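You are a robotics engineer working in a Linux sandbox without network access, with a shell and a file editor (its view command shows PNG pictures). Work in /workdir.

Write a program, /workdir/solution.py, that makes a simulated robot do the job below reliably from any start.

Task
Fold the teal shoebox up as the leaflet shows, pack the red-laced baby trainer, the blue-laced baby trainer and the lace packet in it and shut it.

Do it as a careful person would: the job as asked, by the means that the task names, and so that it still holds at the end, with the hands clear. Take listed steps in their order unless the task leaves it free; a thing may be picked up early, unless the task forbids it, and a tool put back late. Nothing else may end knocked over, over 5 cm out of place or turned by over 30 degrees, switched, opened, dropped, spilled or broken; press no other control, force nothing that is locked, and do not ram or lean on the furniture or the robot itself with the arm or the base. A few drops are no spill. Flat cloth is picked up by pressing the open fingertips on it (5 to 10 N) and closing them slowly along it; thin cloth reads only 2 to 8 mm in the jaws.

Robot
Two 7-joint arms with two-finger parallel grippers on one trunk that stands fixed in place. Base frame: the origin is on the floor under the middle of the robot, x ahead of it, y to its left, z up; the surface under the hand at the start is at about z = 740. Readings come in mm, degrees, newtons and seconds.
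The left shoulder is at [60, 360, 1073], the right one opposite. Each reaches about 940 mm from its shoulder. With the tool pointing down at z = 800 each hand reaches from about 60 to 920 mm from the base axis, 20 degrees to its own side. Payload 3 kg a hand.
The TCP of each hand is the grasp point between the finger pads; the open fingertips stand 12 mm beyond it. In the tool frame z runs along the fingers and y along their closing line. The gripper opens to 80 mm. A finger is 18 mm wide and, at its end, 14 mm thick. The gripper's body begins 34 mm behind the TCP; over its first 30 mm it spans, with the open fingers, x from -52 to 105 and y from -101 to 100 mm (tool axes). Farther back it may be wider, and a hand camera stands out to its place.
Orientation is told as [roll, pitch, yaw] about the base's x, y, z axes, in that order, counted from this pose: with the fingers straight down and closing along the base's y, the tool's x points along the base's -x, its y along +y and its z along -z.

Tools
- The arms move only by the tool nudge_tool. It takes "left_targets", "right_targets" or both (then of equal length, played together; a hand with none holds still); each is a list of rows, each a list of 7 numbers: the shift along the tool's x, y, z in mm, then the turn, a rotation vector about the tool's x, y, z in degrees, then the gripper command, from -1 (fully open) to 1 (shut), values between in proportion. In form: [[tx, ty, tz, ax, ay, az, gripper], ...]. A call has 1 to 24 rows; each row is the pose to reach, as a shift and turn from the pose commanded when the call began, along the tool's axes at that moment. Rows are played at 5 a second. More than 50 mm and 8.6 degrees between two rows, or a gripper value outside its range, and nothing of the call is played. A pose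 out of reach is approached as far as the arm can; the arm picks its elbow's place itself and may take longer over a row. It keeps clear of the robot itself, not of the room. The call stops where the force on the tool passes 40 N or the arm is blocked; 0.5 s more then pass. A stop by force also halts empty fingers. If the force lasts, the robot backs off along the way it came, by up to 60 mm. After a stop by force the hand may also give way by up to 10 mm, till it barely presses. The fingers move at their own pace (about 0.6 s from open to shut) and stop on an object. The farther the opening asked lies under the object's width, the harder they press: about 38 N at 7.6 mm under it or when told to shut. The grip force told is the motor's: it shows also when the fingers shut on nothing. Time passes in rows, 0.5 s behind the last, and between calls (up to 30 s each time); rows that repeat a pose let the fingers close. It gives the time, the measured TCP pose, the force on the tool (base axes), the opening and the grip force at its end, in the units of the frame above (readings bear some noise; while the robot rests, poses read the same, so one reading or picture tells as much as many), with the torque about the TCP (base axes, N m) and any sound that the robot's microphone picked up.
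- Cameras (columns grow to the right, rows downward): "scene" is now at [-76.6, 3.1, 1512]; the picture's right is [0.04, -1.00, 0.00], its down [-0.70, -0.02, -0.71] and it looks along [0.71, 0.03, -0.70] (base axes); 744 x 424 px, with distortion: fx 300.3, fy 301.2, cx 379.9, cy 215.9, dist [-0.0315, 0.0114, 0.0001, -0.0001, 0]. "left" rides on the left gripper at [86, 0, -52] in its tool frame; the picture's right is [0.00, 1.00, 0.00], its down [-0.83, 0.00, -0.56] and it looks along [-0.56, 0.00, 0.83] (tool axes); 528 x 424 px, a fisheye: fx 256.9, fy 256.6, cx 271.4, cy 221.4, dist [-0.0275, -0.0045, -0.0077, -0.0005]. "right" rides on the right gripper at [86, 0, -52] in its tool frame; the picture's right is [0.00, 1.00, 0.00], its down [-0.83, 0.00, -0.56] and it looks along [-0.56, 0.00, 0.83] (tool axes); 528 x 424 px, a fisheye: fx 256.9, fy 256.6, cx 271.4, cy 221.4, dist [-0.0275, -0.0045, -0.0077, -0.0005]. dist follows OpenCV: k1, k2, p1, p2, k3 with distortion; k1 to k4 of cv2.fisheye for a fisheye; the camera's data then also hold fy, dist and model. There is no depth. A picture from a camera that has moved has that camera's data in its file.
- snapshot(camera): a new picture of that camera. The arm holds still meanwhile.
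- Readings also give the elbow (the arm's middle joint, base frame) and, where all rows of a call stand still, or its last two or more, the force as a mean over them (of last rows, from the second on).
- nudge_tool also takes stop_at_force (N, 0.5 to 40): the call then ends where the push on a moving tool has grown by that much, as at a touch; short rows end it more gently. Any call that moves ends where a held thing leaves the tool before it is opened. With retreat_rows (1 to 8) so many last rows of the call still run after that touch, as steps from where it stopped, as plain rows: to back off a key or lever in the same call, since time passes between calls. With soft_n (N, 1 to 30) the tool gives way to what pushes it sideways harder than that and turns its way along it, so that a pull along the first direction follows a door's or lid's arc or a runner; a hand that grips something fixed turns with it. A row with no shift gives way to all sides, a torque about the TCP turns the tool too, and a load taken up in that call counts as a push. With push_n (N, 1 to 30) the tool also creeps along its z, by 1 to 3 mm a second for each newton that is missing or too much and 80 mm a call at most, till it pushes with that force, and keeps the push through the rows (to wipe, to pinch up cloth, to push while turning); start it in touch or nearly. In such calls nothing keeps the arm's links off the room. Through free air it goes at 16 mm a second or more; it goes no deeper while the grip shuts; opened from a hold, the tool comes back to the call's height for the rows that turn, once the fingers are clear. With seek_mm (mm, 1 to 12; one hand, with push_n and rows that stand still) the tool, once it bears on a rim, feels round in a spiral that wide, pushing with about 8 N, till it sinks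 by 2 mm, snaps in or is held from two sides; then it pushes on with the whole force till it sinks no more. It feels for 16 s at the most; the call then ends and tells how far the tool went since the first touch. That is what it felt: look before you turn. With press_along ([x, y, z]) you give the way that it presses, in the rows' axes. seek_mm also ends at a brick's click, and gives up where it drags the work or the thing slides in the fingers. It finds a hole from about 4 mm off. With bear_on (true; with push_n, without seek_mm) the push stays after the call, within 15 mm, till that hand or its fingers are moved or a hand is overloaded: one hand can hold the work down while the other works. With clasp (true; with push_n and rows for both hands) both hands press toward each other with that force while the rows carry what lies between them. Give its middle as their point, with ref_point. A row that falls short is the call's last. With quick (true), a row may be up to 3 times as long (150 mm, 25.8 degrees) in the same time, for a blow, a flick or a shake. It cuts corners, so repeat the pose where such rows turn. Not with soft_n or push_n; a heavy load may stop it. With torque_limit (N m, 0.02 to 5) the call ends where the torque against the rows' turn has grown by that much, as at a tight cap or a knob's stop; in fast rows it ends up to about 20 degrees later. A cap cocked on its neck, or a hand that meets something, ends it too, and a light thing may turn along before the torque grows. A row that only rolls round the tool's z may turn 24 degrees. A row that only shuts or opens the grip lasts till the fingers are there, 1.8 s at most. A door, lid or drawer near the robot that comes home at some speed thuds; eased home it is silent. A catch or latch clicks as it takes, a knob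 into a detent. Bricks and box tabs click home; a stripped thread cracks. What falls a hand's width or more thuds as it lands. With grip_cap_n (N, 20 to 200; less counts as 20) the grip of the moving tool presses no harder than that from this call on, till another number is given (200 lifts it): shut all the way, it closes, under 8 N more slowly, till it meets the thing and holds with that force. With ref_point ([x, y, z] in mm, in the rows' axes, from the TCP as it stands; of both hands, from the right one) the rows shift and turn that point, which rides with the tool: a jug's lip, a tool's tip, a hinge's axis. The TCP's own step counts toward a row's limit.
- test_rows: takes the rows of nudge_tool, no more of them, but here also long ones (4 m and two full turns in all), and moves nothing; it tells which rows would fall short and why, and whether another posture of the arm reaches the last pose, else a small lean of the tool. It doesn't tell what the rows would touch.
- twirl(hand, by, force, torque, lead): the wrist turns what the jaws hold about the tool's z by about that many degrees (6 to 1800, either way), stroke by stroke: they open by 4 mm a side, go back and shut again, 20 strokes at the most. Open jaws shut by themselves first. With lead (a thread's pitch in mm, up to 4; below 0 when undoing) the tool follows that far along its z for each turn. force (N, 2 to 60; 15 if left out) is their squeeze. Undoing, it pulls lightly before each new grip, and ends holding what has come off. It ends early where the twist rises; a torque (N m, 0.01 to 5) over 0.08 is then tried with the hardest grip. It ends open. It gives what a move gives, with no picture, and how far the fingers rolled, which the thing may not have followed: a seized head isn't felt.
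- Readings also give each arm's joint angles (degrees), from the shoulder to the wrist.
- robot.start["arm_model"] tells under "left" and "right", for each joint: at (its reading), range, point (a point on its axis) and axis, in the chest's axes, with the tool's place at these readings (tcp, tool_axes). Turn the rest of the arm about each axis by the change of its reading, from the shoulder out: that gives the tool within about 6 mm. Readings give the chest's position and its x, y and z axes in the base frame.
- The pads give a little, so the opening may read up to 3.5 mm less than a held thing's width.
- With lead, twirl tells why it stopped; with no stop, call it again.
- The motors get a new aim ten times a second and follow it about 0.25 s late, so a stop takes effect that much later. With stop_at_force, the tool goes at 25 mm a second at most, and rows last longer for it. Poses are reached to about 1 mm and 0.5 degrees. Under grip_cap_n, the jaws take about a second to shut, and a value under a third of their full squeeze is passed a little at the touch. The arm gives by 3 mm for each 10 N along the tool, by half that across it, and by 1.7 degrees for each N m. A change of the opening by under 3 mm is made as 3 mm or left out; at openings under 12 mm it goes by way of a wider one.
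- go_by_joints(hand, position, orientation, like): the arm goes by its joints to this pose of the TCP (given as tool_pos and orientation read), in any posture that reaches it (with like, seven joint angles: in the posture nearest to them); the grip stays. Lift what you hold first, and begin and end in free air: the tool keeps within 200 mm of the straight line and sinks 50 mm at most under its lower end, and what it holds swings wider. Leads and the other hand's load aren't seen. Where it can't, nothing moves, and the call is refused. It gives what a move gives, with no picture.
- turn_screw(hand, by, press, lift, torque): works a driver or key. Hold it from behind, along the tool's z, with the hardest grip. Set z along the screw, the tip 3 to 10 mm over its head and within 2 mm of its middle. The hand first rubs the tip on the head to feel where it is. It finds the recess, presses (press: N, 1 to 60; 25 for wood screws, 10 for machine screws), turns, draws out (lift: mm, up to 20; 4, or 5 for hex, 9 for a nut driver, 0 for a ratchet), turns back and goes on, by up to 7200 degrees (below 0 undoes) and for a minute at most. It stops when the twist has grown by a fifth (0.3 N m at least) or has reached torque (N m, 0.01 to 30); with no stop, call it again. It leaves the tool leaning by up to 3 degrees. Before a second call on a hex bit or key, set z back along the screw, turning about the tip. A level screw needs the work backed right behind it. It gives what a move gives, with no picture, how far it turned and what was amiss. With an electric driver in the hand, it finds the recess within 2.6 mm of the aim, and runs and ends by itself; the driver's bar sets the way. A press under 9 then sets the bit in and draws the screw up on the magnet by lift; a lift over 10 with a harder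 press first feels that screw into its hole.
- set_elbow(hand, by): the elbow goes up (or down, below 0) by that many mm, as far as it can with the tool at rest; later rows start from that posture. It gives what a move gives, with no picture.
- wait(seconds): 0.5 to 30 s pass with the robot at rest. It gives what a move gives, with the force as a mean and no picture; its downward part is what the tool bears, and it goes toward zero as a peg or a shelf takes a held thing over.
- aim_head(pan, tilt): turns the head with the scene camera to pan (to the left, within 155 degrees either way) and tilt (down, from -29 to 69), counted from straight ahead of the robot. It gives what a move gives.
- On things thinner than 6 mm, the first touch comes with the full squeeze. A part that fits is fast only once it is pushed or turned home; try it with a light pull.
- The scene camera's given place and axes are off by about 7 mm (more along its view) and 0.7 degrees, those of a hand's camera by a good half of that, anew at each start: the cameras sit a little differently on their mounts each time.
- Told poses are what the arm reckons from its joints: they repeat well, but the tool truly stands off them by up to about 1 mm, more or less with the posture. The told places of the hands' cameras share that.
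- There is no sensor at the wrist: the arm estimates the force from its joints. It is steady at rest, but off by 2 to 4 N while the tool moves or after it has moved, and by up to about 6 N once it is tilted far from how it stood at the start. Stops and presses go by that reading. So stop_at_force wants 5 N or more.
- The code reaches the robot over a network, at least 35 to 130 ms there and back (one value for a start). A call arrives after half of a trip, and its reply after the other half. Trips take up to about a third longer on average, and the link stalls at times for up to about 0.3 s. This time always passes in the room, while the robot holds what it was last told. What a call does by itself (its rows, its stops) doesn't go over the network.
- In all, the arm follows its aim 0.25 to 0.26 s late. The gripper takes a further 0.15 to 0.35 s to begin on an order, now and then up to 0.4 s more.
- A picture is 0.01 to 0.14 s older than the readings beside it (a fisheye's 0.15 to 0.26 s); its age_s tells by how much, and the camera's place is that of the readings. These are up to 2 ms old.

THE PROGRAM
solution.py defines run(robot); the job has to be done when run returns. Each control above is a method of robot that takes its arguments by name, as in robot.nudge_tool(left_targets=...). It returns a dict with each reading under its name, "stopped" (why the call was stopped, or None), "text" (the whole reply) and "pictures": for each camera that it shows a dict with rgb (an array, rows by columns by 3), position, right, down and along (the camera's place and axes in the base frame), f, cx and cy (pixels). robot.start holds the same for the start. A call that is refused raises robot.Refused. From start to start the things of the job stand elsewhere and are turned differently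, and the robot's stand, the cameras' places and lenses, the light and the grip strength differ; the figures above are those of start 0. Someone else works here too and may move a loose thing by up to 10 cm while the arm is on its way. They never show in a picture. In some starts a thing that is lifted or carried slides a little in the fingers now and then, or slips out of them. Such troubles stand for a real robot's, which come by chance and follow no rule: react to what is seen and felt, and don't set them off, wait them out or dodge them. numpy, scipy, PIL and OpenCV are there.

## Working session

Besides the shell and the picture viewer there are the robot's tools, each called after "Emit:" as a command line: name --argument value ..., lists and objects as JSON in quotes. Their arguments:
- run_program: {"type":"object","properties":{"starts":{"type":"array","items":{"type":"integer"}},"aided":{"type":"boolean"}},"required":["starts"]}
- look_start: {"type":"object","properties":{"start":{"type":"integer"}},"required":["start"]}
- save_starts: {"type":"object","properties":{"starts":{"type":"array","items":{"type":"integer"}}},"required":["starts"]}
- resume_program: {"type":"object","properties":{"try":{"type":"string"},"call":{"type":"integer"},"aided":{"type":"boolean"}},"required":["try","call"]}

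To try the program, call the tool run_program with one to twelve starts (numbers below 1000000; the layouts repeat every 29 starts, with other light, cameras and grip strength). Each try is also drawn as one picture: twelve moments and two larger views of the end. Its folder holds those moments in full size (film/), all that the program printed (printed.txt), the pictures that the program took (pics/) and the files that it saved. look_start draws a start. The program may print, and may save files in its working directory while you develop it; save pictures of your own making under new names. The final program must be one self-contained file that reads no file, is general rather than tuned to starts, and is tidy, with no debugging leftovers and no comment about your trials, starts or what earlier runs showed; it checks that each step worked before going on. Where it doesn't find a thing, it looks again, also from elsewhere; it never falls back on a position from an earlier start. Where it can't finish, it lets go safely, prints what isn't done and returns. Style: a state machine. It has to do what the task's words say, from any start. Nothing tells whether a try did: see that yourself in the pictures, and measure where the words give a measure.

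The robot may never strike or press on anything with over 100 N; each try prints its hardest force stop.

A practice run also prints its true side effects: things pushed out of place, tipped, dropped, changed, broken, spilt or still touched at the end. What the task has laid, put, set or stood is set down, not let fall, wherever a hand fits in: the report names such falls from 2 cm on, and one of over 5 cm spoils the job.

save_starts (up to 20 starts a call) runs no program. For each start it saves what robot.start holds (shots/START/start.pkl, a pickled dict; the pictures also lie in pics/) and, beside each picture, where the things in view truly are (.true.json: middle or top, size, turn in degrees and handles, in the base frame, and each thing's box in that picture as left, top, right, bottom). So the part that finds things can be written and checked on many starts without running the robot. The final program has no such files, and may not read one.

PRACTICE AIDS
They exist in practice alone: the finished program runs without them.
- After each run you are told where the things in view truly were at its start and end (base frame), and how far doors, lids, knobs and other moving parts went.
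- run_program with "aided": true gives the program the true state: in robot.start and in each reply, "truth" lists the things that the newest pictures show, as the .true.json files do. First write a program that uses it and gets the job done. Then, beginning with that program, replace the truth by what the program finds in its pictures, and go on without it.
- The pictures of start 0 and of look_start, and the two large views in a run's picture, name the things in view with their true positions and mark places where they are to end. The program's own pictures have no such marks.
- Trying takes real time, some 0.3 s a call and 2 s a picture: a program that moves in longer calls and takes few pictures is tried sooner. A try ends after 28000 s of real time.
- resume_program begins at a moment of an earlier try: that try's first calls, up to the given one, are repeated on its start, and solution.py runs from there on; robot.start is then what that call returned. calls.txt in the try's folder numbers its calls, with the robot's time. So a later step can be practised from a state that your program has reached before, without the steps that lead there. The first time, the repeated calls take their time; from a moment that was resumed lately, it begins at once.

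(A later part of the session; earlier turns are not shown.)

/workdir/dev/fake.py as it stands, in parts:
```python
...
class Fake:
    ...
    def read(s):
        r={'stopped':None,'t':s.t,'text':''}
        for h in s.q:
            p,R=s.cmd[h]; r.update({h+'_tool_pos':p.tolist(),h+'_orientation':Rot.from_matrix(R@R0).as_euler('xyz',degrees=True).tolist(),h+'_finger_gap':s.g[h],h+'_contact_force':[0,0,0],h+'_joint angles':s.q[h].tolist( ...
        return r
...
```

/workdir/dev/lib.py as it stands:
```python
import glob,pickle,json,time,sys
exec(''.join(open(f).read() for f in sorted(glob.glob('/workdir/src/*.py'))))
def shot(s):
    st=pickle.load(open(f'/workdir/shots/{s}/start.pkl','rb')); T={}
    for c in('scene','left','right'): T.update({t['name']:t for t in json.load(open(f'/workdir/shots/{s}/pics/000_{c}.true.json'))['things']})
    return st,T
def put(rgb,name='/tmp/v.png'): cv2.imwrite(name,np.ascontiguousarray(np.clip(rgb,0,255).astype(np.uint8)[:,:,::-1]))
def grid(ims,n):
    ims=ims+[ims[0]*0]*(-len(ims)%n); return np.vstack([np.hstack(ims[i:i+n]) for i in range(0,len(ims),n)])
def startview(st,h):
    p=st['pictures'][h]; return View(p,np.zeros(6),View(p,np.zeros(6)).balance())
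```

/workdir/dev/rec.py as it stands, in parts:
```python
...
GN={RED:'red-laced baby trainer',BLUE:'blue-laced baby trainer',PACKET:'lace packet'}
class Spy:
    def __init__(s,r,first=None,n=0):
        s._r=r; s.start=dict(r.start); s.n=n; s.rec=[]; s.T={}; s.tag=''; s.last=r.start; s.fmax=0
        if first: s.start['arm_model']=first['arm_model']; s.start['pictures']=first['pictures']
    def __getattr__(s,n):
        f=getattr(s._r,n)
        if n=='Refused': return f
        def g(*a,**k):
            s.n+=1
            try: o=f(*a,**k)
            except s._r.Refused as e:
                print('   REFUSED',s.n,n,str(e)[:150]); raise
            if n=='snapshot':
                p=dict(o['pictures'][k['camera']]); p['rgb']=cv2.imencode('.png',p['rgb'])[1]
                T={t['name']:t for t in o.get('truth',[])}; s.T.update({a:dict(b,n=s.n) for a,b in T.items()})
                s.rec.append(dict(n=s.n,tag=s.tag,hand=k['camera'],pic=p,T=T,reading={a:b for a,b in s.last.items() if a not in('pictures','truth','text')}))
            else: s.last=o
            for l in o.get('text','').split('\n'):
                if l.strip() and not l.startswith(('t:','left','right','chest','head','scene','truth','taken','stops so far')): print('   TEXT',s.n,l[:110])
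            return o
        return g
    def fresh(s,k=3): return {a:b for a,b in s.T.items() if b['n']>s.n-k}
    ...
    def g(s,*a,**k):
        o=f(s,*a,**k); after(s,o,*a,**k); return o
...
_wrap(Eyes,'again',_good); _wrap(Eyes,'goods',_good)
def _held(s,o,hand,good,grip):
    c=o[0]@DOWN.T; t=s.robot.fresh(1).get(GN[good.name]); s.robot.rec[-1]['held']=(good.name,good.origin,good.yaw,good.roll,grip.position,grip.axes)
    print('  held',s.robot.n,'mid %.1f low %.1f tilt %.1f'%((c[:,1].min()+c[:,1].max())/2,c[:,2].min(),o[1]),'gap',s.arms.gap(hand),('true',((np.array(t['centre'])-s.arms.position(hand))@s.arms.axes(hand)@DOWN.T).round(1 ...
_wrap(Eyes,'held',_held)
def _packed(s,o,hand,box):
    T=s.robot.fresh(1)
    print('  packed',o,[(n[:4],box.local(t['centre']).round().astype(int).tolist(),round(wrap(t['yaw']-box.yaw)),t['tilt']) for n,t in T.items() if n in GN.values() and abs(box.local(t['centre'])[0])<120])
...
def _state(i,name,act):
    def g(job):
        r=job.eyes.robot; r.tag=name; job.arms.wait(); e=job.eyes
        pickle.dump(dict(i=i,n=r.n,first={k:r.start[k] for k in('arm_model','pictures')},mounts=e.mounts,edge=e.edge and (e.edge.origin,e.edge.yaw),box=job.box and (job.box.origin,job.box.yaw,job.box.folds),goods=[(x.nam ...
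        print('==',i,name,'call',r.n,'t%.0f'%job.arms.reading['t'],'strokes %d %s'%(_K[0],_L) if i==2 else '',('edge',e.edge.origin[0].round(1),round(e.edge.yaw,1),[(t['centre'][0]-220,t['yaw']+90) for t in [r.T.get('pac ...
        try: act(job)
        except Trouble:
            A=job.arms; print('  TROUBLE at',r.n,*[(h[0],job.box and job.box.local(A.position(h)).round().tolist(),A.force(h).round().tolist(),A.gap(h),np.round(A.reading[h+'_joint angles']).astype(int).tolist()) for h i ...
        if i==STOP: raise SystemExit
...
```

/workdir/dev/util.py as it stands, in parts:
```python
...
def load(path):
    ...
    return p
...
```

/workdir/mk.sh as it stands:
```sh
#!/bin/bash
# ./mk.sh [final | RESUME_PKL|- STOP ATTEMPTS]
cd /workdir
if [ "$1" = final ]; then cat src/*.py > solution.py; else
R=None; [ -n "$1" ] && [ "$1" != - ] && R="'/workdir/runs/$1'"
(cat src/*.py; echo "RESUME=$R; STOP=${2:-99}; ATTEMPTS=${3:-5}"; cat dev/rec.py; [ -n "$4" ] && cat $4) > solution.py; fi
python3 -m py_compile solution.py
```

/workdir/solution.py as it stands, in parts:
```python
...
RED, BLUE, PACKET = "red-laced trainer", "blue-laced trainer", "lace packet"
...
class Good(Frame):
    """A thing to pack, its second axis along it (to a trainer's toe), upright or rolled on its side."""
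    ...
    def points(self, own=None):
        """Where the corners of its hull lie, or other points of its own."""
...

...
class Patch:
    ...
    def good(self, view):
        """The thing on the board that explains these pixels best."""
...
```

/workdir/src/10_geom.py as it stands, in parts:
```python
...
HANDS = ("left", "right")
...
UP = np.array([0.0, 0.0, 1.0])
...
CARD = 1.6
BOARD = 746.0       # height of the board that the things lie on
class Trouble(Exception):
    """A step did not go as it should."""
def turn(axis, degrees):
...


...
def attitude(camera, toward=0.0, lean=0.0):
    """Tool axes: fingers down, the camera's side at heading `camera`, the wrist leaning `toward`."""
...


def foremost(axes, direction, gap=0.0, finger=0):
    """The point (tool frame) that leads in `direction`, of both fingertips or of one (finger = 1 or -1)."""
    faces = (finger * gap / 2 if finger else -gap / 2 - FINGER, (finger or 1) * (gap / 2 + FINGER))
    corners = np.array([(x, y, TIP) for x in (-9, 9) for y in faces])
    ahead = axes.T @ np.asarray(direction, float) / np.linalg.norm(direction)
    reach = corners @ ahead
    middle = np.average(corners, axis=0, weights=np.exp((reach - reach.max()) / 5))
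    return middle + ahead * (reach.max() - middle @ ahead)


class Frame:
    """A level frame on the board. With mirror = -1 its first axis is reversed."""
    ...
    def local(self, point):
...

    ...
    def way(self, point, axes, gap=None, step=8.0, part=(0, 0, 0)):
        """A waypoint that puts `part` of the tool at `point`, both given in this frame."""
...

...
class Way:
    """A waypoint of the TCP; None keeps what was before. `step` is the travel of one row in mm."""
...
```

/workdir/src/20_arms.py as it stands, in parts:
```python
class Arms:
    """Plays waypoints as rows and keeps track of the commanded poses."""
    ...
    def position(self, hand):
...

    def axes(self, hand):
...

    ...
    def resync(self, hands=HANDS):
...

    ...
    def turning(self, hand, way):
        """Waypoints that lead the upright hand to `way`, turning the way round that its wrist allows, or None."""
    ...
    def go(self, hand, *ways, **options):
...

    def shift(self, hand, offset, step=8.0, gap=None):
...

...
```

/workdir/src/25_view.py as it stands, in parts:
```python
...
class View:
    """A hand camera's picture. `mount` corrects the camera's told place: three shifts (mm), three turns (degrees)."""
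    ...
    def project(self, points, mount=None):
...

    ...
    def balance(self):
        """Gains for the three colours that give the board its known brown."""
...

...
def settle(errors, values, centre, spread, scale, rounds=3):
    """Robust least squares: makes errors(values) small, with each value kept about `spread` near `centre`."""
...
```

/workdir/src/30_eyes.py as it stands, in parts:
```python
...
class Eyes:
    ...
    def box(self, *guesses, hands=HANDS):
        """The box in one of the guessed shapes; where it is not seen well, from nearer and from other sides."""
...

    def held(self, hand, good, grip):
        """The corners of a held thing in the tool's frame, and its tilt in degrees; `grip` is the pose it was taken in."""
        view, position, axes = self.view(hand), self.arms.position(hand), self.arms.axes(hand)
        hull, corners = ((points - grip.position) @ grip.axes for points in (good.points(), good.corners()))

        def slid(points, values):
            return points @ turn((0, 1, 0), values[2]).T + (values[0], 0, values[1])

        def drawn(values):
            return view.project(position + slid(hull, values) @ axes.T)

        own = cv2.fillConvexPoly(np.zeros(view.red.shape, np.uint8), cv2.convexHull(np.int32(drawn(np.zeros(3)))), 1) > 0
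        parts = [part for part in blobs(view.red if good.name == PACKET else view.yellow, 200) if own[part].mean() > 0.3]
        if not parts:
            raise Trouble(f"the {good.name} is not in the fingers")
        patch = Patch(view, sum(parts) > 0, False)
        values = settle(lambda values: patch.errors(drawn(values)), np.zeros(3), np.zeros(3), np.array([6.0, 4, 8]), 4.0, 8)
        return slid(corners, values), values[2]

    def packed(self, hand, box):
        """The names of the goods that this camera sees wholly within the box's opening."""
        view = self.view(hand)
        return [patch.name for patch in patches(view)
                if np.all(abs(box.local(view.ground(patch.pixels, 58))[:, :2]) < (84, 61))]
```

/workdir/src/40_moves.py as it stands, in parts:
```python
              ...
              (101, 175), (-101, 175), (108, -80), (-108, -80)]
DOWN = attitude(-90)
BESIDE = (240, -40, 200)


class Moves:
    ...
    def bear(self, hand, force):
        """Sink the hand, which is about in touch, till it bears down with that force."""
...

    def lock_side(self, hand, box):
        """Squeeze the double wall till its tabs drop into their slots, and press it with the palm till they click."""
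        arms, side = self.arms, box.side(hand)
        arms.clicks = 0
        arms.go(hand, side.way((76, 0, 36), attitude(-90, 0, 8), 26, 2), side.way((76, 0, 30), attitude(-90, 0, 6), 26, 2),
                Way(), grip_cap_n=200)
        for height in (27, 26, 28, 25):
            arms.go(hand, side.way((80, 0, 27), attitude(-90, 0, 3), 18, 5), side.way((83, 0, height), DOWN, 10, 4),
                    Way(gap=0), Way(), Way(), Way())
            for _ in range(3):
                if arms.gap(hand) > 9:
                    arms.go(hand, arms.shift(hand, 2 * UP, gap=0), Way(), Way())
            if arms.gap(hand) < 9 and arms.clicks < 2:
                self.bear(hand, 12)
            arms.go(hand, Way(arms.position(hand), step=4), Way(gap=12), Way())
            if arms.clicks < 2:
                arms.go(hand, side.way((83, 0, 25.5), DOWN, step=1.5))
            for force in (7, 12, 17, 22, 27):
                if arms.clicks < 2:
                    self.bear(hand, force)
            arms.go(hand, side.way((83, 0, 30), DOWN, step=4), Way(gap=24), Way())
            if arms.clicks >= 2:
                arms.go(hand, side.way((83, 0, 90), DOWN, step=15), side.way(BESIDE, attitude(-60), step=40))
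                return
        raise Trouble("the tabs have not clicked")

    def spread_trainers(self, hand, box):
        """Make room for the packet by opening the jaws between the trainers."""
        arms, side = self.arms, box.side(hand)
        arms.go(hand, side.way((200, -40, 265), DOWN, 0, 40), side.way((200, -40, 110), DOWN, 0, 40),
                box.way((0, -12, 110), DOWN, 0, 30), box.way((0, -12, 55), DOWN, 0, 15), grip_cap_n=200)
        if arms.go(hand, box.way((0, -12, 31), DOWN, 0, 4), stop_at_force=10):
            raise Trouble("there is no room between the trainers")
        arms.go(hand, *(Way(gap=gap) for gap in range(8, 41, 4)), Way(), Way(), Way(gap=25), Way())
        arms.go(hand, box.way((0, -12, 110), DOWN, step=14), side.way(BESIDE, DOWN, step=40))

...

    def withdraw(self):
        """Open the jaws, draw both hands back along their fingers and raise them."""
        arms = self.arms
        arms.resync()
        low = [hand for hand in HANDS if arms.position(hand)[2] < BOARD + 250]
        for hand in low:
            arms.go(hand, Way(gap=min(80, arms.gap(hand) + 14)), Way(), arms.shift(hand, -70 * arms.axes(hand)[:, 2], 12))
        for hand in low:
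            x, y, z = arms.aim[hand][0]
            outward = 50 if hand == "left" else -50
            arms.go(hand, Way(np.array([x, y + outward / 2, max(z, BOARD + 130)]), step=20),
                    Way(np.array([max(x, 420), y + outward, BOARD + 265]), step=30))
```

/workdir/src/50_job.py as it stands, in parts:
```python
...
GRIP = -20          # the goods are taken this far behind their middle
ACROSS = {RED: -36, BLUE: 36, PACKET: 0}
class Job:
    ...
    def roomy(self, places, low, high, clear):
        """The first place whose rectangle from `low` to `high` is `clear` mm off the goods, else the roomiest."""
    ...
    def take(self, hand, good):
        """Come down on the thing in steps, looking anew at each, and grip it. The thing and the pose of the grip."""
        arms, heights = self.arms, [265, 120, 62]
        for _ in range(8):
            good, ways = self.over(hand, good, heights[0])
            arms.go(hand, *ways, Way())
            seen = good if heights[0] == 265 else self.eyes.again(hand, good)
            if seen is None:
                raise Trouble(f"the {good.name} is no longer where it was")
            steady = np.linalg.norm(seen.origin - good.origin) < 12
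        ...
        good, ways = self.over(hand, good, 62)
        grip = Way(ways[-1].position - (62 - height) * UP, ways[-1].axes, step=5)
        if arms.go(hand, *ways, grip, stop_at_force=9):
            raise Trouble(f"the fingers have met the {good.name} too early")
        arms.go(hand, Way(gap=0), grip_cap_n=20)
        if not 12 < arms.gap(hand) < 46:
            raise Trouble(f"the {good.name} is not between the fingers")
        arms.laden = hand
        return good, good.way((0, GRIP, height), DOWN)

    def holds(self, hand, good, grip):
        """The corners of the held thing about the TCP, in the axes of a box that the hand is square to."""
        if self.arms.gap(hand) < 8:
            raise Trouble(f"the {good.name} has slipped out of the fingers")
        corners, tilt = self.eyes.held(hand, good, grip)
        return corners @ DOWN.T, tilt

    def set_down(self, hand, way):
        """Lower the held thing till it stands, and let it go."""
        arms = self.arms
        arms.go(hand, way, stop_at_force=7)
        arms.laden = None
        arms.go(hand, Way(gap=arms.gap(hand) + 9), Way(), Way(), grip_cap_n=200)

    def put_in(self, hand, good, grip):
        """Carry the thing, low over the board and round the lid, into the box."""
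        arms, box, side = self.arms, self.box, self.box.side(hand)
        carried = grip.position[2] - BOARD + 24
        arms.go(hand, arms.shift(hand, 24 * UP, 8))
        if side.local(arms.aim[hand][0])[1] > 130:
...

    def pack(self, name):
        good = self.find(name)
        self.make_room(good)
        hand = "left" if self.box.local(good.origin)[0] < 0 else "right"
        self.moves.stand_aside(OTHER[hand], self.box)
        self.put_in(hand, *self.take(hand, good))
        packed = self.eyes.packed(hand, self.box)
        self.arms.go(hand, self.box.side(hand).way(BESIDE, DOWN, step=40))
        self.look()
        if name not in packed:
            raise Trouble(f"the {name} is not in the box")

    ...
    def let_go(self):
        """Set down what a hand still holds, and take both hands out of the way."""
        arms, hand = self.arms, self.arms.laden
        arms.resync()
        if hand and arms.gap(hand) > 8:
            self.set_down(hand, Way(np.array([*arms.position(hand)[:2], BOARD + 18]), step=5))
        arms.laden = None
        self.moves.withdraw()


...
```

```bash
cd /workdir && python3 - <<'E'
p='src/40_moves.py'; s=open(p).read()
a=s.index("    def lock_side"); b=s.index("    def spread_trainers")
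s=s[:a]+'''    def lock_side(self, hand, box):
        """Close the jaws to the double wall's thickness, so that its tabs meet their slots, and press it home with the palm."""
        arms, side = self.arms, box.side(hand)
        arms.clicks = 0
        arms.go(hand, side.way((76, 0, 36), attitude(-90, 0, 8), 26, 2), side.way((76, 0, 30), attitude(-90, 0, 6), 26, 2),
                Way(), side.way((80, 0, 29), attitude(-90, 0, 3), 18, 5), grip_cap_n=200)
        for gap, hardest in ((7.5, 16), (7, 16), (8, 16), (7.5, 27), (6.5, 22), (8.5, 22), (7, 27)):
            arms.go(hand, side.way((83, 0, 29), DOWN, 14, 4), Way(gap=gap), Way(), Way())
            for _ in range(3):
                if arms.gap(hand) > 10:
                    arms.go(hand, arms.shift(hand, 2 * UP, gap=0), Way(), Way())
            try:
                arms.go(hand, side.way((83, 0, 25), DOWN, step=1.5))
                for force in range(6, hardest + 1, 5):
                    if arms.clicks < 2:
                        self.bear(hand, force)
            except Trouble as trouble:
                print(f"A push on the wall ends early: {trouble}.")
            arms.go(hand, side.way((83, 0, 25), DOWN, step=4), Way(gap=16), Way())
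            if arms.clicks >= 2:
                arms.go(hand, side.way((83, 0, 90), DOWN, 24, 15), side.way(BESIDE, attitude(-60), step=40))
                return
        raise Trouble("the tabs have not clicked")

'''+s[b:]
a=s.index("    def withdraw")
s=s[:a]+'''    def withdraw(self):
        """Draw the hands back along their fingers and raise them; one that pinches the card goes last."""
        arms = self.arms
        arms.resync()
        for hand in sorted(HANDS, key=lambda hand: 0.6 < arms.gap(hand) < 6):
            if arms.position(hand)[2] < BOARD + 250:
                gap = 70 if 0.6 < arms.gap(hand) < 20 else arms.gap(hand)
                arms.go(hand, Way(gap=gap), Way(), Way(), arms.shift(hand, -70 * arms.axes(hand)[:, 2], 12))
                x, y, z = arms.aim[hand][0]
                outward = 60 if hand == "left" else -60
                arms.go(hand, Way(np.array([x, y + outward / 2, max(z, BOARD + 130)]), step=20),
                        Way(np.array([max(x, 420), y + outward, BOARD + 265]), step=30))
'''
open(p,'w').write(s)
p='dev/rec.py'; s=open(p).read()
s=s.replace("            else: s.last=o\n","""            else:
                s.last=o; b=getattr(s,'job',None); b=b and b.box
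                if b: _LOG.write(f"{s.n} {n[:5]} t{o['t']:.0f} "+' '.join(f"{h[0]}{b.local(o[h+'_tool_pos']).round().astype(int).tolist()}F{np.round(o[h+'_contact_force']).astype(int).tolist()}g{o[h+'_finger_gap']:.1f}".replace(' ','') for h in HANDS if n!='nudge_tool' or h+'_targets' in k or np.abs(o[h+'_contact_force']).max()>6)+(' STOP' if o['stopped'] else '')+'\\n'); _LOG.flush()
""")
s=s.replace("class Spy:","_LOG=open('log.txt','w')\nclass Spy:")
s=s.replace("r=job.eyes.robot; r.tag=name;","r=job.eyes.robot; r.job=job; r.tag=name;")
open(p,'w').write(s)
E
./mk.sh 054_start5/state_194.pkl 99 1
```

```text
(no output)
```

Emit:
resume_program --try "054_start5" --call 194 --aided true

```text
start 5: the program ran to its end; ended at 583 s after 127 calls; force stops 0; side effects: red-laced baby trainer was let fall 2 cm into its place; picture: runs/064_start5/film.png
truly, at the start (base frame, mm): teal shoebox middle [535.0, 25.0, 747.0], turned -90.0 degrees; red-laced baby trainer middle [647.0, 289.0, 766.0], turned 143.0 degrees; teal shoebox inside top [539.0, 25.0, 748.0], turned -90.0 degrees; blue-laced baby trainer middle [664.0, -202.0, 766.0], turned 73.0 degrees; lace packet middle [514.0, -222.0, 755.0], turned -84.0 degrees; teal shoebox right inner wall middle [535.0, -151.0, 747.0], turned to -0.0 degrees (shut 90.0, open 0.0); teal shoebox left back ear middle [618.0, 133.0, 747.0], turned to 0.0 degrees (shut 90.0, open 0.0); teal shoebox left inner wall middle [535.0, 201.0, 747.0], turned to -0.0 degrees (shut 90.0, open 0.0); teal shoebox left wall top middle [535.0, 170.0, 747.0], turned to -0.0 degrees (shut 90.0, open 0.0); teal shoebox right wall top middle [535.0, -120.0, 747.0], turned to -0.0 degrees (shut 90.0, open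 0.0); teal shoebox left lid wing middle [705.0, 124.0, 747.0], turned to 0.0 degrees (shut 90.0, open 0.0); teal shoebox left outer wall middle [535.0, 139.0, 747.0], turned to 0.0 degrees (shut 90.0, open 0.0); teal shoebox right outer wall middle [535.0, -89.0, 747.0], turned to 0.0 degrees (shut 90.0, open 0.0); teal shoebox right front ear middle [452.0, -83.0, 747.0], turned to -0.0 degrees (shut 90.0, open 0.0); teal shoebox right back ear middle [618.0, -83.0, 747.0], turned to 0.0 degrees (shut 90.0, open 0.0); teal shoebox back wall middle [620.0, 25.0, 747.0], turned to -0.0 degrees (shut 90.0, open 0.0)
truly, at the end (base frame, mm): teal shoebox middle [482.0, 129.0, 747.0], turned -96.0 degrees; red-laced baby trainer middle [485.0, 186.0, 768.0], turned -93.0 degrees; teal shoebox inside top [486.0, 129.0, 748.0], turned -96.0 degrees; blue-laced baby trainer middle [664.0, -202.0, 766.0], turned 73.0 degrees; lace packet middle [515.0, -222.0, 755.0], turned -84.0 degrees; teal shoebox tuck flap middle [533.0, 124.0, 939.0], turned to 4.3 degrees (shut 90.0, open 0.0); teal shoebox left lid wing middle [547.0, 222.0, 861.0], turned to 0.0 degrees (shut 90.0, open 0.0); teal shoebox lid middle [537.0, 123.0, 859.0], turned to 2.1 degrees (shut 90.0, open 0.0); teal shoebox left wall top middle [491.0, 212.0, 804.0], turned to 90.6 degrees (shut 90.0, open 0.0); teal shoebox left outer wall middle [491.0, 215.0, 776.0], turned to 89.5 degrees (shut 90.0, open 0.0); teal shoebox left inner wall middle [490.0, 210.0, 776.0], turned to 89.5 degrees (shut 90.0, open 0.0); teal shoebox left back ear middle [522.0, 209.0, 774.0], turned to 89.5 degrees (shut 90.0, open 0.0); teal shoebox front wall middle [426.0, 135.0, 775.0], turned to 89.3 degrees (shut 90.0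, open 0.0); teal shoebox back wall middle [538.0, 123.0, 776.0], turned to 89.4 degrees (shut 90.0, open 0.0); teal shoebox right lid wing middle [526.0, 25.0, 861.0], turned to 1.4 degrees (shut 90.0, open 0.0); teal shoebox right wall top middle [473.0, 46.0, 804.0], turned to 87.6 degrees (shut 90.0, open 0.0)
truly, parts that move: teal shoebox right inner wall turns from 90 (shut) to 0 (open) degrees: -0 at the start, -0 to 107.9 on the way, 91.6 at the end; teal shoebox left back ear turns from 90 (shut) to 0 (open) degrees: 0 at the start, 0 to 90.1 on the way, 89.5 at the end; teal shoebox left inner wall turns from 90 (shut) to 0 (open) degrees: -0 at the start, -0 to 105.2 on the way, 89.5 at the end; teal shoebox left wall top turns from 90 (shut) to 0 (open) degrees: -0 at the start, -0.1 to 103.7 on the way, 90.6 at the end; teal shoebox right wall top turns from 90 (shut) to 0 (open) degrees: -0 at the start, -0 to 100.4 on the way, 87.6 at the end; teal shoebox left lid wing turns from 90 (shut) to 0 (open) degrees: 0 at the start, 0 to 0 on the way, 0 at the end; teal shoebox left outer wall turns from 90 (shut) to 0 (open) degrees: 0 at the start, 0 to 90.5 on the way, 89.5 at the end; teal shoebox right outer wall turns from 90 (shut) to 0 (open) degrees: 0 at the start, 0 to 90.5 on the way, 89.5 at the end
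== 5 roll and lock the right wall call 195 t340  
  box 207 [497. 101.] -89.6 ('err', [-0.0, 0.7], 0.4) m0.053 front=64 back=64 lid=2/2 tuck=4/4 Lbe=88/83 Rbe=88/84 Lfe=94/90 Rfe=94/90
   TEXT 226 stopped in row 1 (right hand): the held thing left the tool; the commanded pose is now the measured one
   TEXT 229 heard: click, click
  box 238 [491. 100.] -89.6 ('err', [0.5, 0.1], 0.4) m0.023 back=88 lid=2/3 tuck=5/4 Lbe=90/82 Lfe=98/90
== 6 roll and lock the left wall call 239 t434  
  box 251 [494. -41.] -89.9 ('err', [0.2, 0.3], 0.1) m0.024 back=88 lid=1/3 tuck=5/4 Lbe=93/82 Lfe=101/90
   TEXT 267 stopped in row 1 (left hand): the held thing left the tool; the commanded pose is now the measured one
   TEXT 275 heard: click, click
  box 284 [492. -41.] -90.4 ('err', [0.5, 0.8], -0.4) m0.020 back=91 lid=1/2 tuck=4/4
== 7 pack the red-laced trainer call 285 t526  
  good 291 lace [ 514. -221.] 96 0 m0.6 ('err', [-1.0, -0.5], 0, 0)
  good 291 red- [647. 290.] 141 0 m0.4 ('err', [-1.0, -0.2], -2, 0)
  good 291 blue [ 665. -201.] 75 0 m0.6 ('err', [-1.0, 0.6], 2, 0)
  good 295 red- [648. 291.] 142 0 m0.6 ('err', [-0.6, 0.9], -1, 0)
  good 297 red- [649. 291.] 142 0 m0.8 ('err', [-0.2, 1.5], -1, 0)
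  held 303 mid 27.6 low -36.7 tilt -2.2 gap 23.6 ('true', [0.2, 21.4, -8.3], 0)
  held 305 mid 27.2 low -36.5 tilt -1.7 gap 23.6 ('true', [-0.3, 20.8, -9.0], 0)
   TEXT 307 stopped in row 9 (left hand): the force on the tool changed by as much as was asked; the commanded pose now li
  held 309 mid 33.2 low -40.9 tilt 7.1 gap 22.6 ('true', [2.0, 17.3, -23.2], 34)
   TEXT 311 stopped in row 9 (left hand): the force on the tool changed by as much as was asked; the commanded pose now li
  held 313 mid 34.3 low -40.1 tilt 6.9 gap 22.6 ('true', [2.1, 16.4, -25.0], 36)
   TEXT 315 stopped in row 9 (left hand): the force on the tool changed by as much as was asked; the commanded pose now li
   TEXT 318 stopped in row 9 (left hand): the force on the tool changed by as much as was asked; the commanded pose now li
  TROUBLE at 319 ('l', [-230.0, -20.0, 71.0], [2.0, 1.0, -1.0], 31.8, [55, 16, -29, 146, 22, 21, 6]) ('r', [249.0, 52.0, 265.0], [-0.0, 0.0, 0.0], 80.0, [11, -6, -3, 135, 0, 51, 8])
Trying to pack the red-laced trainer: the red-laced trainer does not go down into the box.
Not done: pack the red-laced trainer; pack the blue-laced trainer; make room between the trainers; pack the lace packet; fold the wings in and shut the lid.
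```

```bash
cd /workdir && sed -n '/^29[2-9] /p;/^3[0-2][0-9] /p' runs/064_start5/log.txt; cat > /tmp/h.py <<'E'
exec(open('/workdir/dev/lib.py').read())
run=sys.argv[1]; R=pickle.load(open(f'/workdir/runs/{run}/rec.pkl','rb')); D=pickle.load(open(sorted(glob.glob(f'/workdir/runs/{run}/state_*.pkl'))[-1],'rb'))
ims=[]
for r in R:
    if 'held' not in r: continue
    h=r['hand']; p=dict(r['pic']); p['rgb']=cv2.imdecode(p['rgb'],1); v=View(p,D['mounts'][h],View(D['first']['pictures'][h],np.zeros(6)).balance())
    n,o,y,ro,gp,ga=r['held']; g=Good(n,o,y,ro); A=Arms.__new__(Arms); A.reading=r['reading']
    hull=(g.points()-gp)@ga; px=v.project(A.position(h)+hull@A.axes(h).T); im=np.ascontiguousarray(p['rgb']).copy()
    cv2.polylines(im,[cv2.convexHull(np.int32(px))],True,(255,0,255),1)
    c,_=cv2.findContours(np.uint8(v.yellow),0,2); cv2.drawContours(im,c,-1,(0,255,0),1)
    ims.append(im)
put(grid(ims[:4],2))
E
python3 /tmp/h.py 064_start5
```

```text
292 nudge t534 r[250,52,265]F[0,0,1]g80.0
293 nudge t539 l[-347,166,264]F[-1,1,-1]g60.0
294 nudge t541 l[-348,165,119]F[0,0,1]g60.0
296 nudge t542 l[-348,166,61]F[1,1,0]g60.0
298 nudge t544 l[-348,167,28]F[0,0,1]g60.0
299 nudge t547 l[-348,167,28]F[1,0,0]g24.9
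300 nudge t548 l[-348,166,52]F[0,-1,0]g23.6
301 nudge t550 l[-264,129,52]F[2,0,0]g23.6
302 nudge t554 l[-264,-31,52]F[0,0,-2]g23.6
304 nudge t557 l[-35,-21,104]F[0,1,-1]g23.6
306 nudge t558 l[-36,-25,104]F[-1,0,0]g23.6
307 nudge t560 l[-35,-25,70]F[2,0,0]g22.9 STOP
308 nudge t562 l[-36,-25,104]F[1,0,-1]g22.6
310 nudge t563 l[-36,-29,104]F[1,0,-1]g22.6
311 nudge t566 l[-36,-28,72]F[0,0,0]g22.6 STOP
312 nudge t567 l[-36,-29,104]F[0,0,-1]g22.6
314 nudge t568 l[-36,-35,103]F[-1,0,-1]g22.6
315 nudge t571 l[-36,-34,70]F[0,0,0]g22.6 STOP
316 nudge t573 l[-37,-34,104]F[0,1,-1]g22.6
317 nudge t575 l[-230,-20,105]F[0,0,1]g22.6
318 nudge t578 l[-230,-20,71]F[2,1,1]g22.6 STOP
319 nudge t579 l[-230,-20,71]F[2,1,-1]g31.8
320 nudge t581 l[-230,-20,141]F[1,2,-1]g31.6
321 nudge t583 l[-290,-21,265]F[-1,2,-2]g31.6
```

View /tmp/v.png

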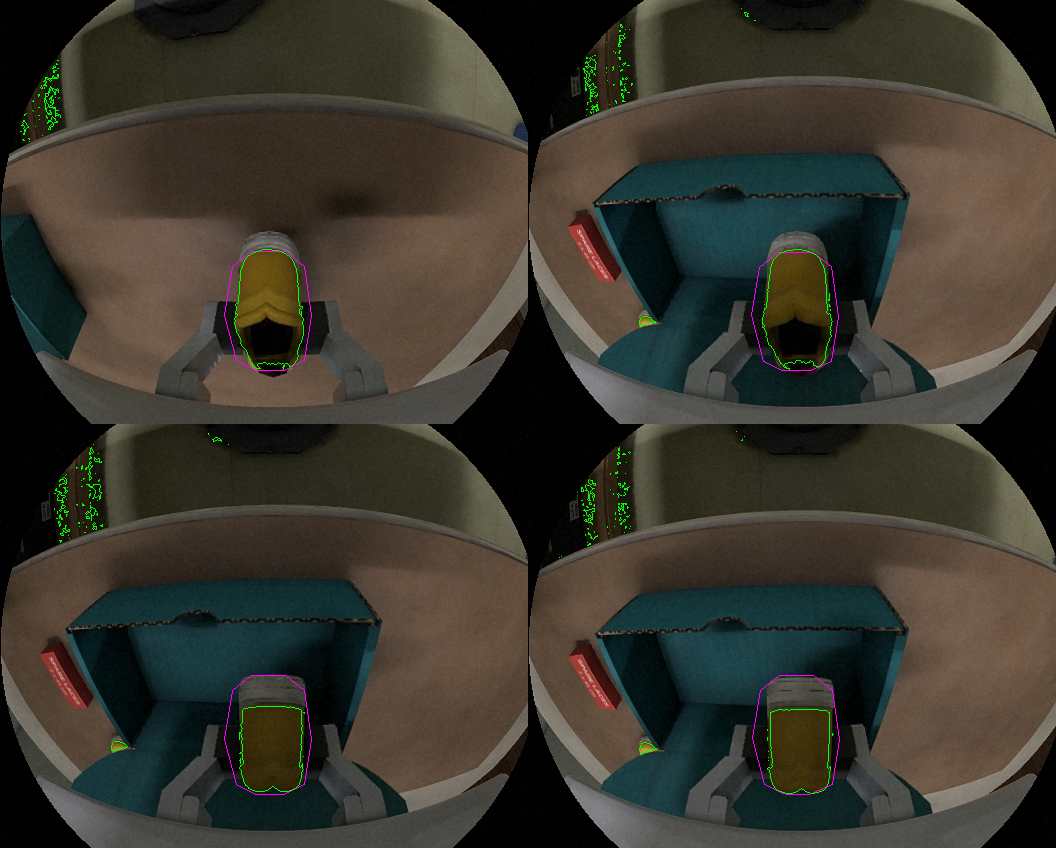

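```bash
cd /workdir && python3 - <<'E'
p='src/30_eyes.py'; s=open(p).read()
a=s.index("    def held(self"); b=s.index("    def packed(")
s=s[:a]+s[b:]
s+='''

class Load:
    """A thing in the fingers, watched by that hand's camera. `grip` is the pose that it was taken in."""

    def __init__(self, eyes, hand, good, grip):
        self.eyes, self.hand, self.good = eyes, hand, good
        marks = np.array([(0, -37.5, 0), (0, 37.5, 18)] if good.name == PACKET else [(0, -49.5, 11), (0, -47, 35.5)])
        self.marks, self.hull = ((points - grip.position) @ grip.axes for points in (good.points(marks), good.corners()))
        self.bias = self.offsets()(np.zeros(2))

    @staticmethod
    def slid(points, sag, tilt):
        return points @ turn((0, 1, 0), tilt).T + (0, 0, sag)

    def offsets(self):
        """For a sag and a tilt, by how many pixels a new picture belies the two ends of the thing's near face."""
        view, arms = self.eyes.view(self.hand), self.eyes.arms

        def marks(values):
            return view.project(arms.position(self.hand) + self.slid(self.marks, *values) @ arms.axes(self.hand).T)

        column, row = marks(np.zeros(2)).mean(0).astype(int)
        strip = np.s_[:, column - 5:column + 6]
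        colour = (view.red if self.good.name == PACKET else view.yellow)[strip].mean(1) > 0.3
        light = view.rgb[strip][..., 0].mean(1)
        bridge = np.ones((25 if self.good.name == PACKET else 3, 1))
        face = cv2.morphologyEx(np.uint8(colour & (light > 0.5 * light[row]))[:, None], cv2.MORPH_CLOSE, bridge)[:, 0]
        if not face[row]:
            raise Trouble(f"the {self.good.name} does not sit right in the fingers")
        ends = np.array([row - np.argmin(face[row::-1]), row + np.argmin(face[row:])])
        return lambda values: marks(values)[:, 1] - ends

    def corners(self):
        """Its corners about the TCP as it hangs now, in the axes of a box that the hand is square to."""
        if self.eyes.arms.gap(self.hand) < 8:
            raise Trouble(f"the {self.good.name} has slipped out of the fingers")
        offsets = self.offsets()
        self.sag, self.tilt = settle(lambda values: offsets(values) - self.bias, np.zeros(2), np.zeros(2),
                                     np.array([6.0, 10]), 2.0, 8)
        if abs(self.sag) > 10 or abs(self.tilt) > 14:
            raise Trouble(f"the {self.good.name} has shifted in the fingers")
        return self.slid(self.hull, self.sag, self.tilt) @ DOWN.T
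'''
open(p,'w').write(s)

p='src/40_moves.py'; s=open(p).read()
s=s.replace("DOWN = attitude(-90)\n","")
open(p,'w').write(s)
p='src/10_geom.py'; s=open(p).read()
s=s.replace("def foremost(","DOWN = attitude(-90)\n\n\ndef foremost(")
open(p,'w').write(s)

p='src/50_job.py'; s=open(p).read()
s=s.replace('''and grip it. The thing and the pose of the grip."""''','''and grip it."""''')
s=s.replace('''        return good, good.way((0, GRIP, height), DOWN)
''','''        return Load(self.eyes, hand, good, good.way((0, GRIP, height), DOWN))
''')
a=s.index("    def holds(self"); b=s.index("    def pack(self")
s=s[:a]+'''    def stage(self, hand):
        """A free spot on the board beside the box."""
        side = self.box.side(hand)
        places = [Frame(side((u, v, 0)), side.yaw) for u in (265, 320) for v in (-10, 60, 130)]
        return self.roomy(places, (-48, -60), (48, 60), 8)

    def set_down(self, hand, way):
        """Lower the held thing till it stands, and let it go."""
        arms = self.arms
        arms.go(hand, way, stop_at_force=7)
        arms.laden = None
        arms.go(hand, Way(gap=arms.gap(hand) + 9), Way(), Way(), grip_cap_n=200)

    def put_in(self, load):
        """Carry the thing, low over the board and round the lid, into the box."""
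        arms, box, hand, side = self.arms, self.box, load.hand, self.box.side(load.hand)
        across, carried = ACROSS[load.good.name], arms.aim[hand][0][2] - BOARD + 24
        arms.go(hand, arms.shift(hand, 24 * UP, 8))
        if side.local(arms.aim[hand][0])[1] > 130:
            arms.go(hand, Way(side((265, 130, carried)), step=25))
        route = arms.turning(hand, side.way((265, -30, carried), DOWN, 0, 25))
        if not route:
            raise Trouble(f"the {load.good.name} cannot be turned toward the box")
        arms.go(hand, *route, Way())
        over = 67 - load.corners()[:, 2].min()
        arms.go(hand, side.way((170, GRIP, over), DOWN, 0, 20), box.way((across, GRIP, over), DOWN, 0, 20))
        corners = load.corners()
        along = 2.5 - (corners[:, 1].min() + corners[:, 1].max()) / 2
        stands = max(29, CARD - corners[:, 2].min())
        if arms.go(hand, box.way((across, along, over), DOWN, 0, 4), box.way((across, along, stands + 8), DOWN, 0, 5),
                   stop_at_force=7):
            raise Trouble(f"the {load.good.name} does not go down into the box")
        load.corners()
        self.set_down(hand, box.way((across, along, max(28, load.sag + 28)), DOWN, 0, 3))
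        arms.go(hand, box.way((across, along, 110), DOWN, step=14), box.way((0, -10, 130), DOWN, 80, 20), Way())

'''+s[b:]
s=s.replace('''        self.put_in(hand, *self.take(hand, good))
''','''        self.goods = [other for other in self.goods if np.linalg.norm(other.origin - good.origin) > 1]
        self.put_in(self.take(hand, good))
''')
s=s.replace('''        if hand and arms.gap(hand) > 8:
            self.set_down(hand, Way(np.array([*arms.position(hand)[:2], BOARD + 18]), step=5))
        arms.laden = None
''','''        arms.laden = None
        if hand and arms.gap(hand) > 8:
            if abs(self.box.local(arms.position(hand))[0]) < 200 and arms.position(hand)[2] > BOARD + 30:
                stage = self.stage(hand)
                arms.go(hand, Way(np.array([*arms.position(hand)[:2], BOARD + 150]), step=12),
                        self.box.side(hand).way((240, GRIP, 150), DOWN, step=25), stage.way((0, GRIP, 100), DOWN, step=20))
            self.set_down(hand, Way(np.array([*arms.aim[hand][0][:2], BOARD + 19]), step=5))
''')
open(p,'w').write(s)

p='dev/rec.py'; s=open(p).read()
a=s.index("def _held("); b=s.index("def _packed(")
s=s[:a]+'''_corners=Load.corners
def _held(s):
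    try: return _corners(s)
    finally:
        r=s.eyes.robot; A=s.eyes.arms; t=r.fresh(1).get(GN[s.good.name]); r.rec[-1]['held']=s.good.name
        if hasattr(s,'sag'):
            c=s.slid(s.hull,s.sag,s.tilt)@DOWN.T
            print('  held',r.n,'mid %.1f sag %.1f tilt %.1f'%((c[:,1].min()+c[:,1].max())/2,s.sag,s.tilt),'bias',s.bias.round().tolist(),'gap',A.gap(s.hand),('true',((np.array(t['centre'])-A.position(s.hand))@A.axes(s.hand)@DOWN.T).round(1).tolist(),t['tilt']) if t else '')
Load.corners=_held
'''+s[b:]
open(p,'w').write(s)
E
./mk.sh 064_start5/state_285.pkl 99 1
```

```text
(no output)
```

Emit:
resume_program --try "064_start5" --call 285 --aided true

```text
start 5: the program ran to its end; ended at 577 s after 29 calls; force stops 0; side effects: none; picture: runs/065_start5/film.png
truly, at the start (base frame, mm): teal shoebox middle [535.0, 25.0, 747.0], turned -90.0 degrees; red-laced baby trainer middle [647.0, 289.0, 766.0], turned 143.0 degrees; teal shoebox inside top [539.0, 25.0, 748.0], turned -90.0 degrees; blue-laced baby trainer middle [664.0, -202.0, 766.0], turned 73.0 degrees; lace packet middle [514.0, -222.0, 755.0], turned -84.0 degrees; teal shoebox right inner wall middle [535.0, -151.0, 747.0], turned to -0.0 degrees (shut 90.0, open 0.0); teal shoebox left back ear middle [618.0, 133.0, 747.0], turned to 0.0 degrees (shut 90.0, open 0.0); teal shoebox left inner wall middle [535.0, 201.0, 747.0], turned to -0.0 degrees (shut 90.0, open 0.0); teal shoebox left wall top middle [535.0, 170.0, 747.0], turned to -0.0 degrees (shut 90.0, open 0.0); teal shoebox right wall top middle [535.0, -120.0, 747.0], turned to -0.0 degrees (shut 90.0, open 0.0); teal shoebox left lid wing middle [705.0, 124.0, 747.0], turned to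 0.0 degrees (shut 90.0, open 0.0); teal shoebox left outer wall middle [535.0, 139.0, 747.0], turned to 0.0 degrees (shut 90.0, open 0.0); teal shoebox right outer wall middle [535.0, -89.0, 747.0], turned to 0.0 degrees (shut 90.0, open 0.0); teal shoebox right front ear middle [452.0, -83.0, 747.0], turned to -0.0 degrees (shut 90.0, open 0.0); teal shoebox right back ear middle [618.0, -83.0, 747.0], turned to 0.0 degrees (shut 90.0, open 0.0); teal shoebox back wall middle [620.0, 25.0, 747.0], turned to -0.0 degrees (shut 90.0, open 0.0)
truly, at the end (base frame, mm): teal shoebox middle [493.0, -41.0, 747.0], turned -91.0 degrees; red-laced baby trainer middle [484.0, 224.0, 766.0], turned -89.0 degrees; teal shoebox inside top [497.0, -41.0, 748.0], turned -91.0 degrees; blue-laced baby trainer middle [664.0, -202.0, 766.0], turned 73.0 degrees; lace packet middle [515.0, -222.0, 755.0], turned -84.0 degrees; teal shoebox right lid wing middle [545.0, -140.0, 861.0], turned to 1.4 degrees (shut 90.0, open 0.0); teal shoebox tuck flap middle [543.0, -42.0, 939.0], turned to 4.3 degrees (shut 90.0, open 0.0); teal shoebox right wall top middle [491.0, -124.0, 804.0], turned to 87.6 degrees (shut 90.0, open 0.0); teal shoebox left lid wing middle [550.0, 57.0, 861.0], turned to 0.0 degrees (shut 90.0, open 0.0); teal shoebox right outer wall middle [491.0, -127.0, 776.0], turned to 89.5 degrees (shut 90.0, open 0.0); teal shoebox lid middle [548.0, -42.0, 859.0], turned to 2.3 degrees (shut 90.0, open 0.0); teal shoebox right inner wall middle [491.0, -121.0, 776.0], turned to 91.6 degrees (shut 90.0, open 0.0); teal shoebox left wall top middle [494.0, 43.0, 804.0], turned to 88.7 degrees (shut 90.0, open 0.0); teal shoebox left outer wall middle [494.0, 45.0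, 776.0], turned to 89.5 degrees (shut 90.0, open 0.0); teal shoebox left front ear middle [463.0, 44.0, 774.0], turned to 89.5 degrees (shut 90.0, open 0.0); teal shoebox left inner wall middle [494.0, 41.0, 776.0], turned to 91.2 degrees (shut 90.0, open 0.0)
truly, parts that move: teal shoebox right inner wall turns from 90 (shut) to 0 (open) degrees: -0 at the start, -0 to 107.9 on the way, 91.6 at the end; teal shoebox left back ear turns from 90 (shut) to 0 (open) degrees: 0 at the start, 0 to 90.1 on the way, 89.5 at the end; teal shoebox left inner wall turns from 90 (shut) to 0 (open) degrees: -0 at the start, -0 to 105.2 on the way, 91.2 at the end; teal shoebox left wall top turns from 90 (shut) to 0 (open) degrees: -0 at the start, -0.1 to 103.7 on the way, 88.7 at the end; teal shoebox right wall top turns from 90 (shut) to 0 (open) degrees: -0 at the start, -0 to 100.4 on the way, 87.6 at the end; teal shoebox left lid wing turns from 90 (shut) to 0 (open) degrees: 0 at the start, 0 to 0 on the way, 0 at the end; teal shoebox left outer wall turns from 90 (shut) to 0 (open) degrees: 0 at the start, 0 to 90.5 on the way, 89.5 at the end; teal shoebox right outer wall turns from 90 (shut) to 0 (open) degrees: 0 at the start, 0 to 90.5 on the way, 89.5 at the end
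== 7 pack the red-laced trainer call 286 t527  
  good 292 lace [ 514. -221.] 96 0 m0.5 ('err', [-0.9, -0.6], 0, 0)
  good 292 blue [ 665. -201.] 75 0 m0.5 ('err', [-0.9, 0.6], 2, 0)
  good 292 red- [647. 290.] 141 0 m0.6 ('err', [-1.0, -0.5], -2, 0)
  good 296 red- [648. 291.] 142 0 m0.7 ('err', [-0.6, 0.9], -1, 0)
  good 298 red- [649. 291.] 142 0 m0.8 ('err', [-0.1, 1.5], -1, 0)
  held 305 mid 20.4 sag 0.6 tilt -0.3 bias [1.0, -10.0] gap 23.6 ('true', [0.3, 21.2, -7.9], 1)
  held 307 mid 20.8 sag -0.0 tilt -1.5 bias [1.0, -10.0] gap 23.6 ('true', [-0.3, 21.3, -8.3], 0)
  held 309 mid 20.8 sag -0.0 tilt -1.5 bias [1.0, -10.0] gap 23.6 ('true', [-0.0, 21.1, -8.2], 0)
  TROUBLE at 309 ('l', [-36.0, -19.0, 38.0], [1.0, -1.0, 1.0], 23.6, [66, 32, -22, 124, 26, 27, 23]) ('r', [249.0, 51.0, 265.0], [-1.0, -0.0, -1.0], 80.0, [12, -6, -4, 135, -1, 51, 9])
Trying to pack the red-laced trainer: the red-laced trainer does not sit right in the fingers.
   TEXT 311 stopped in row 17 (left hand): the force on the tool changed by as much as was asked; the commanded pose now l
Not done: pack the red-laced trainer; pack the blue-laced trainer; make room between the trainers; pack the lace packet; fold the wings in and shut the lid.
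```

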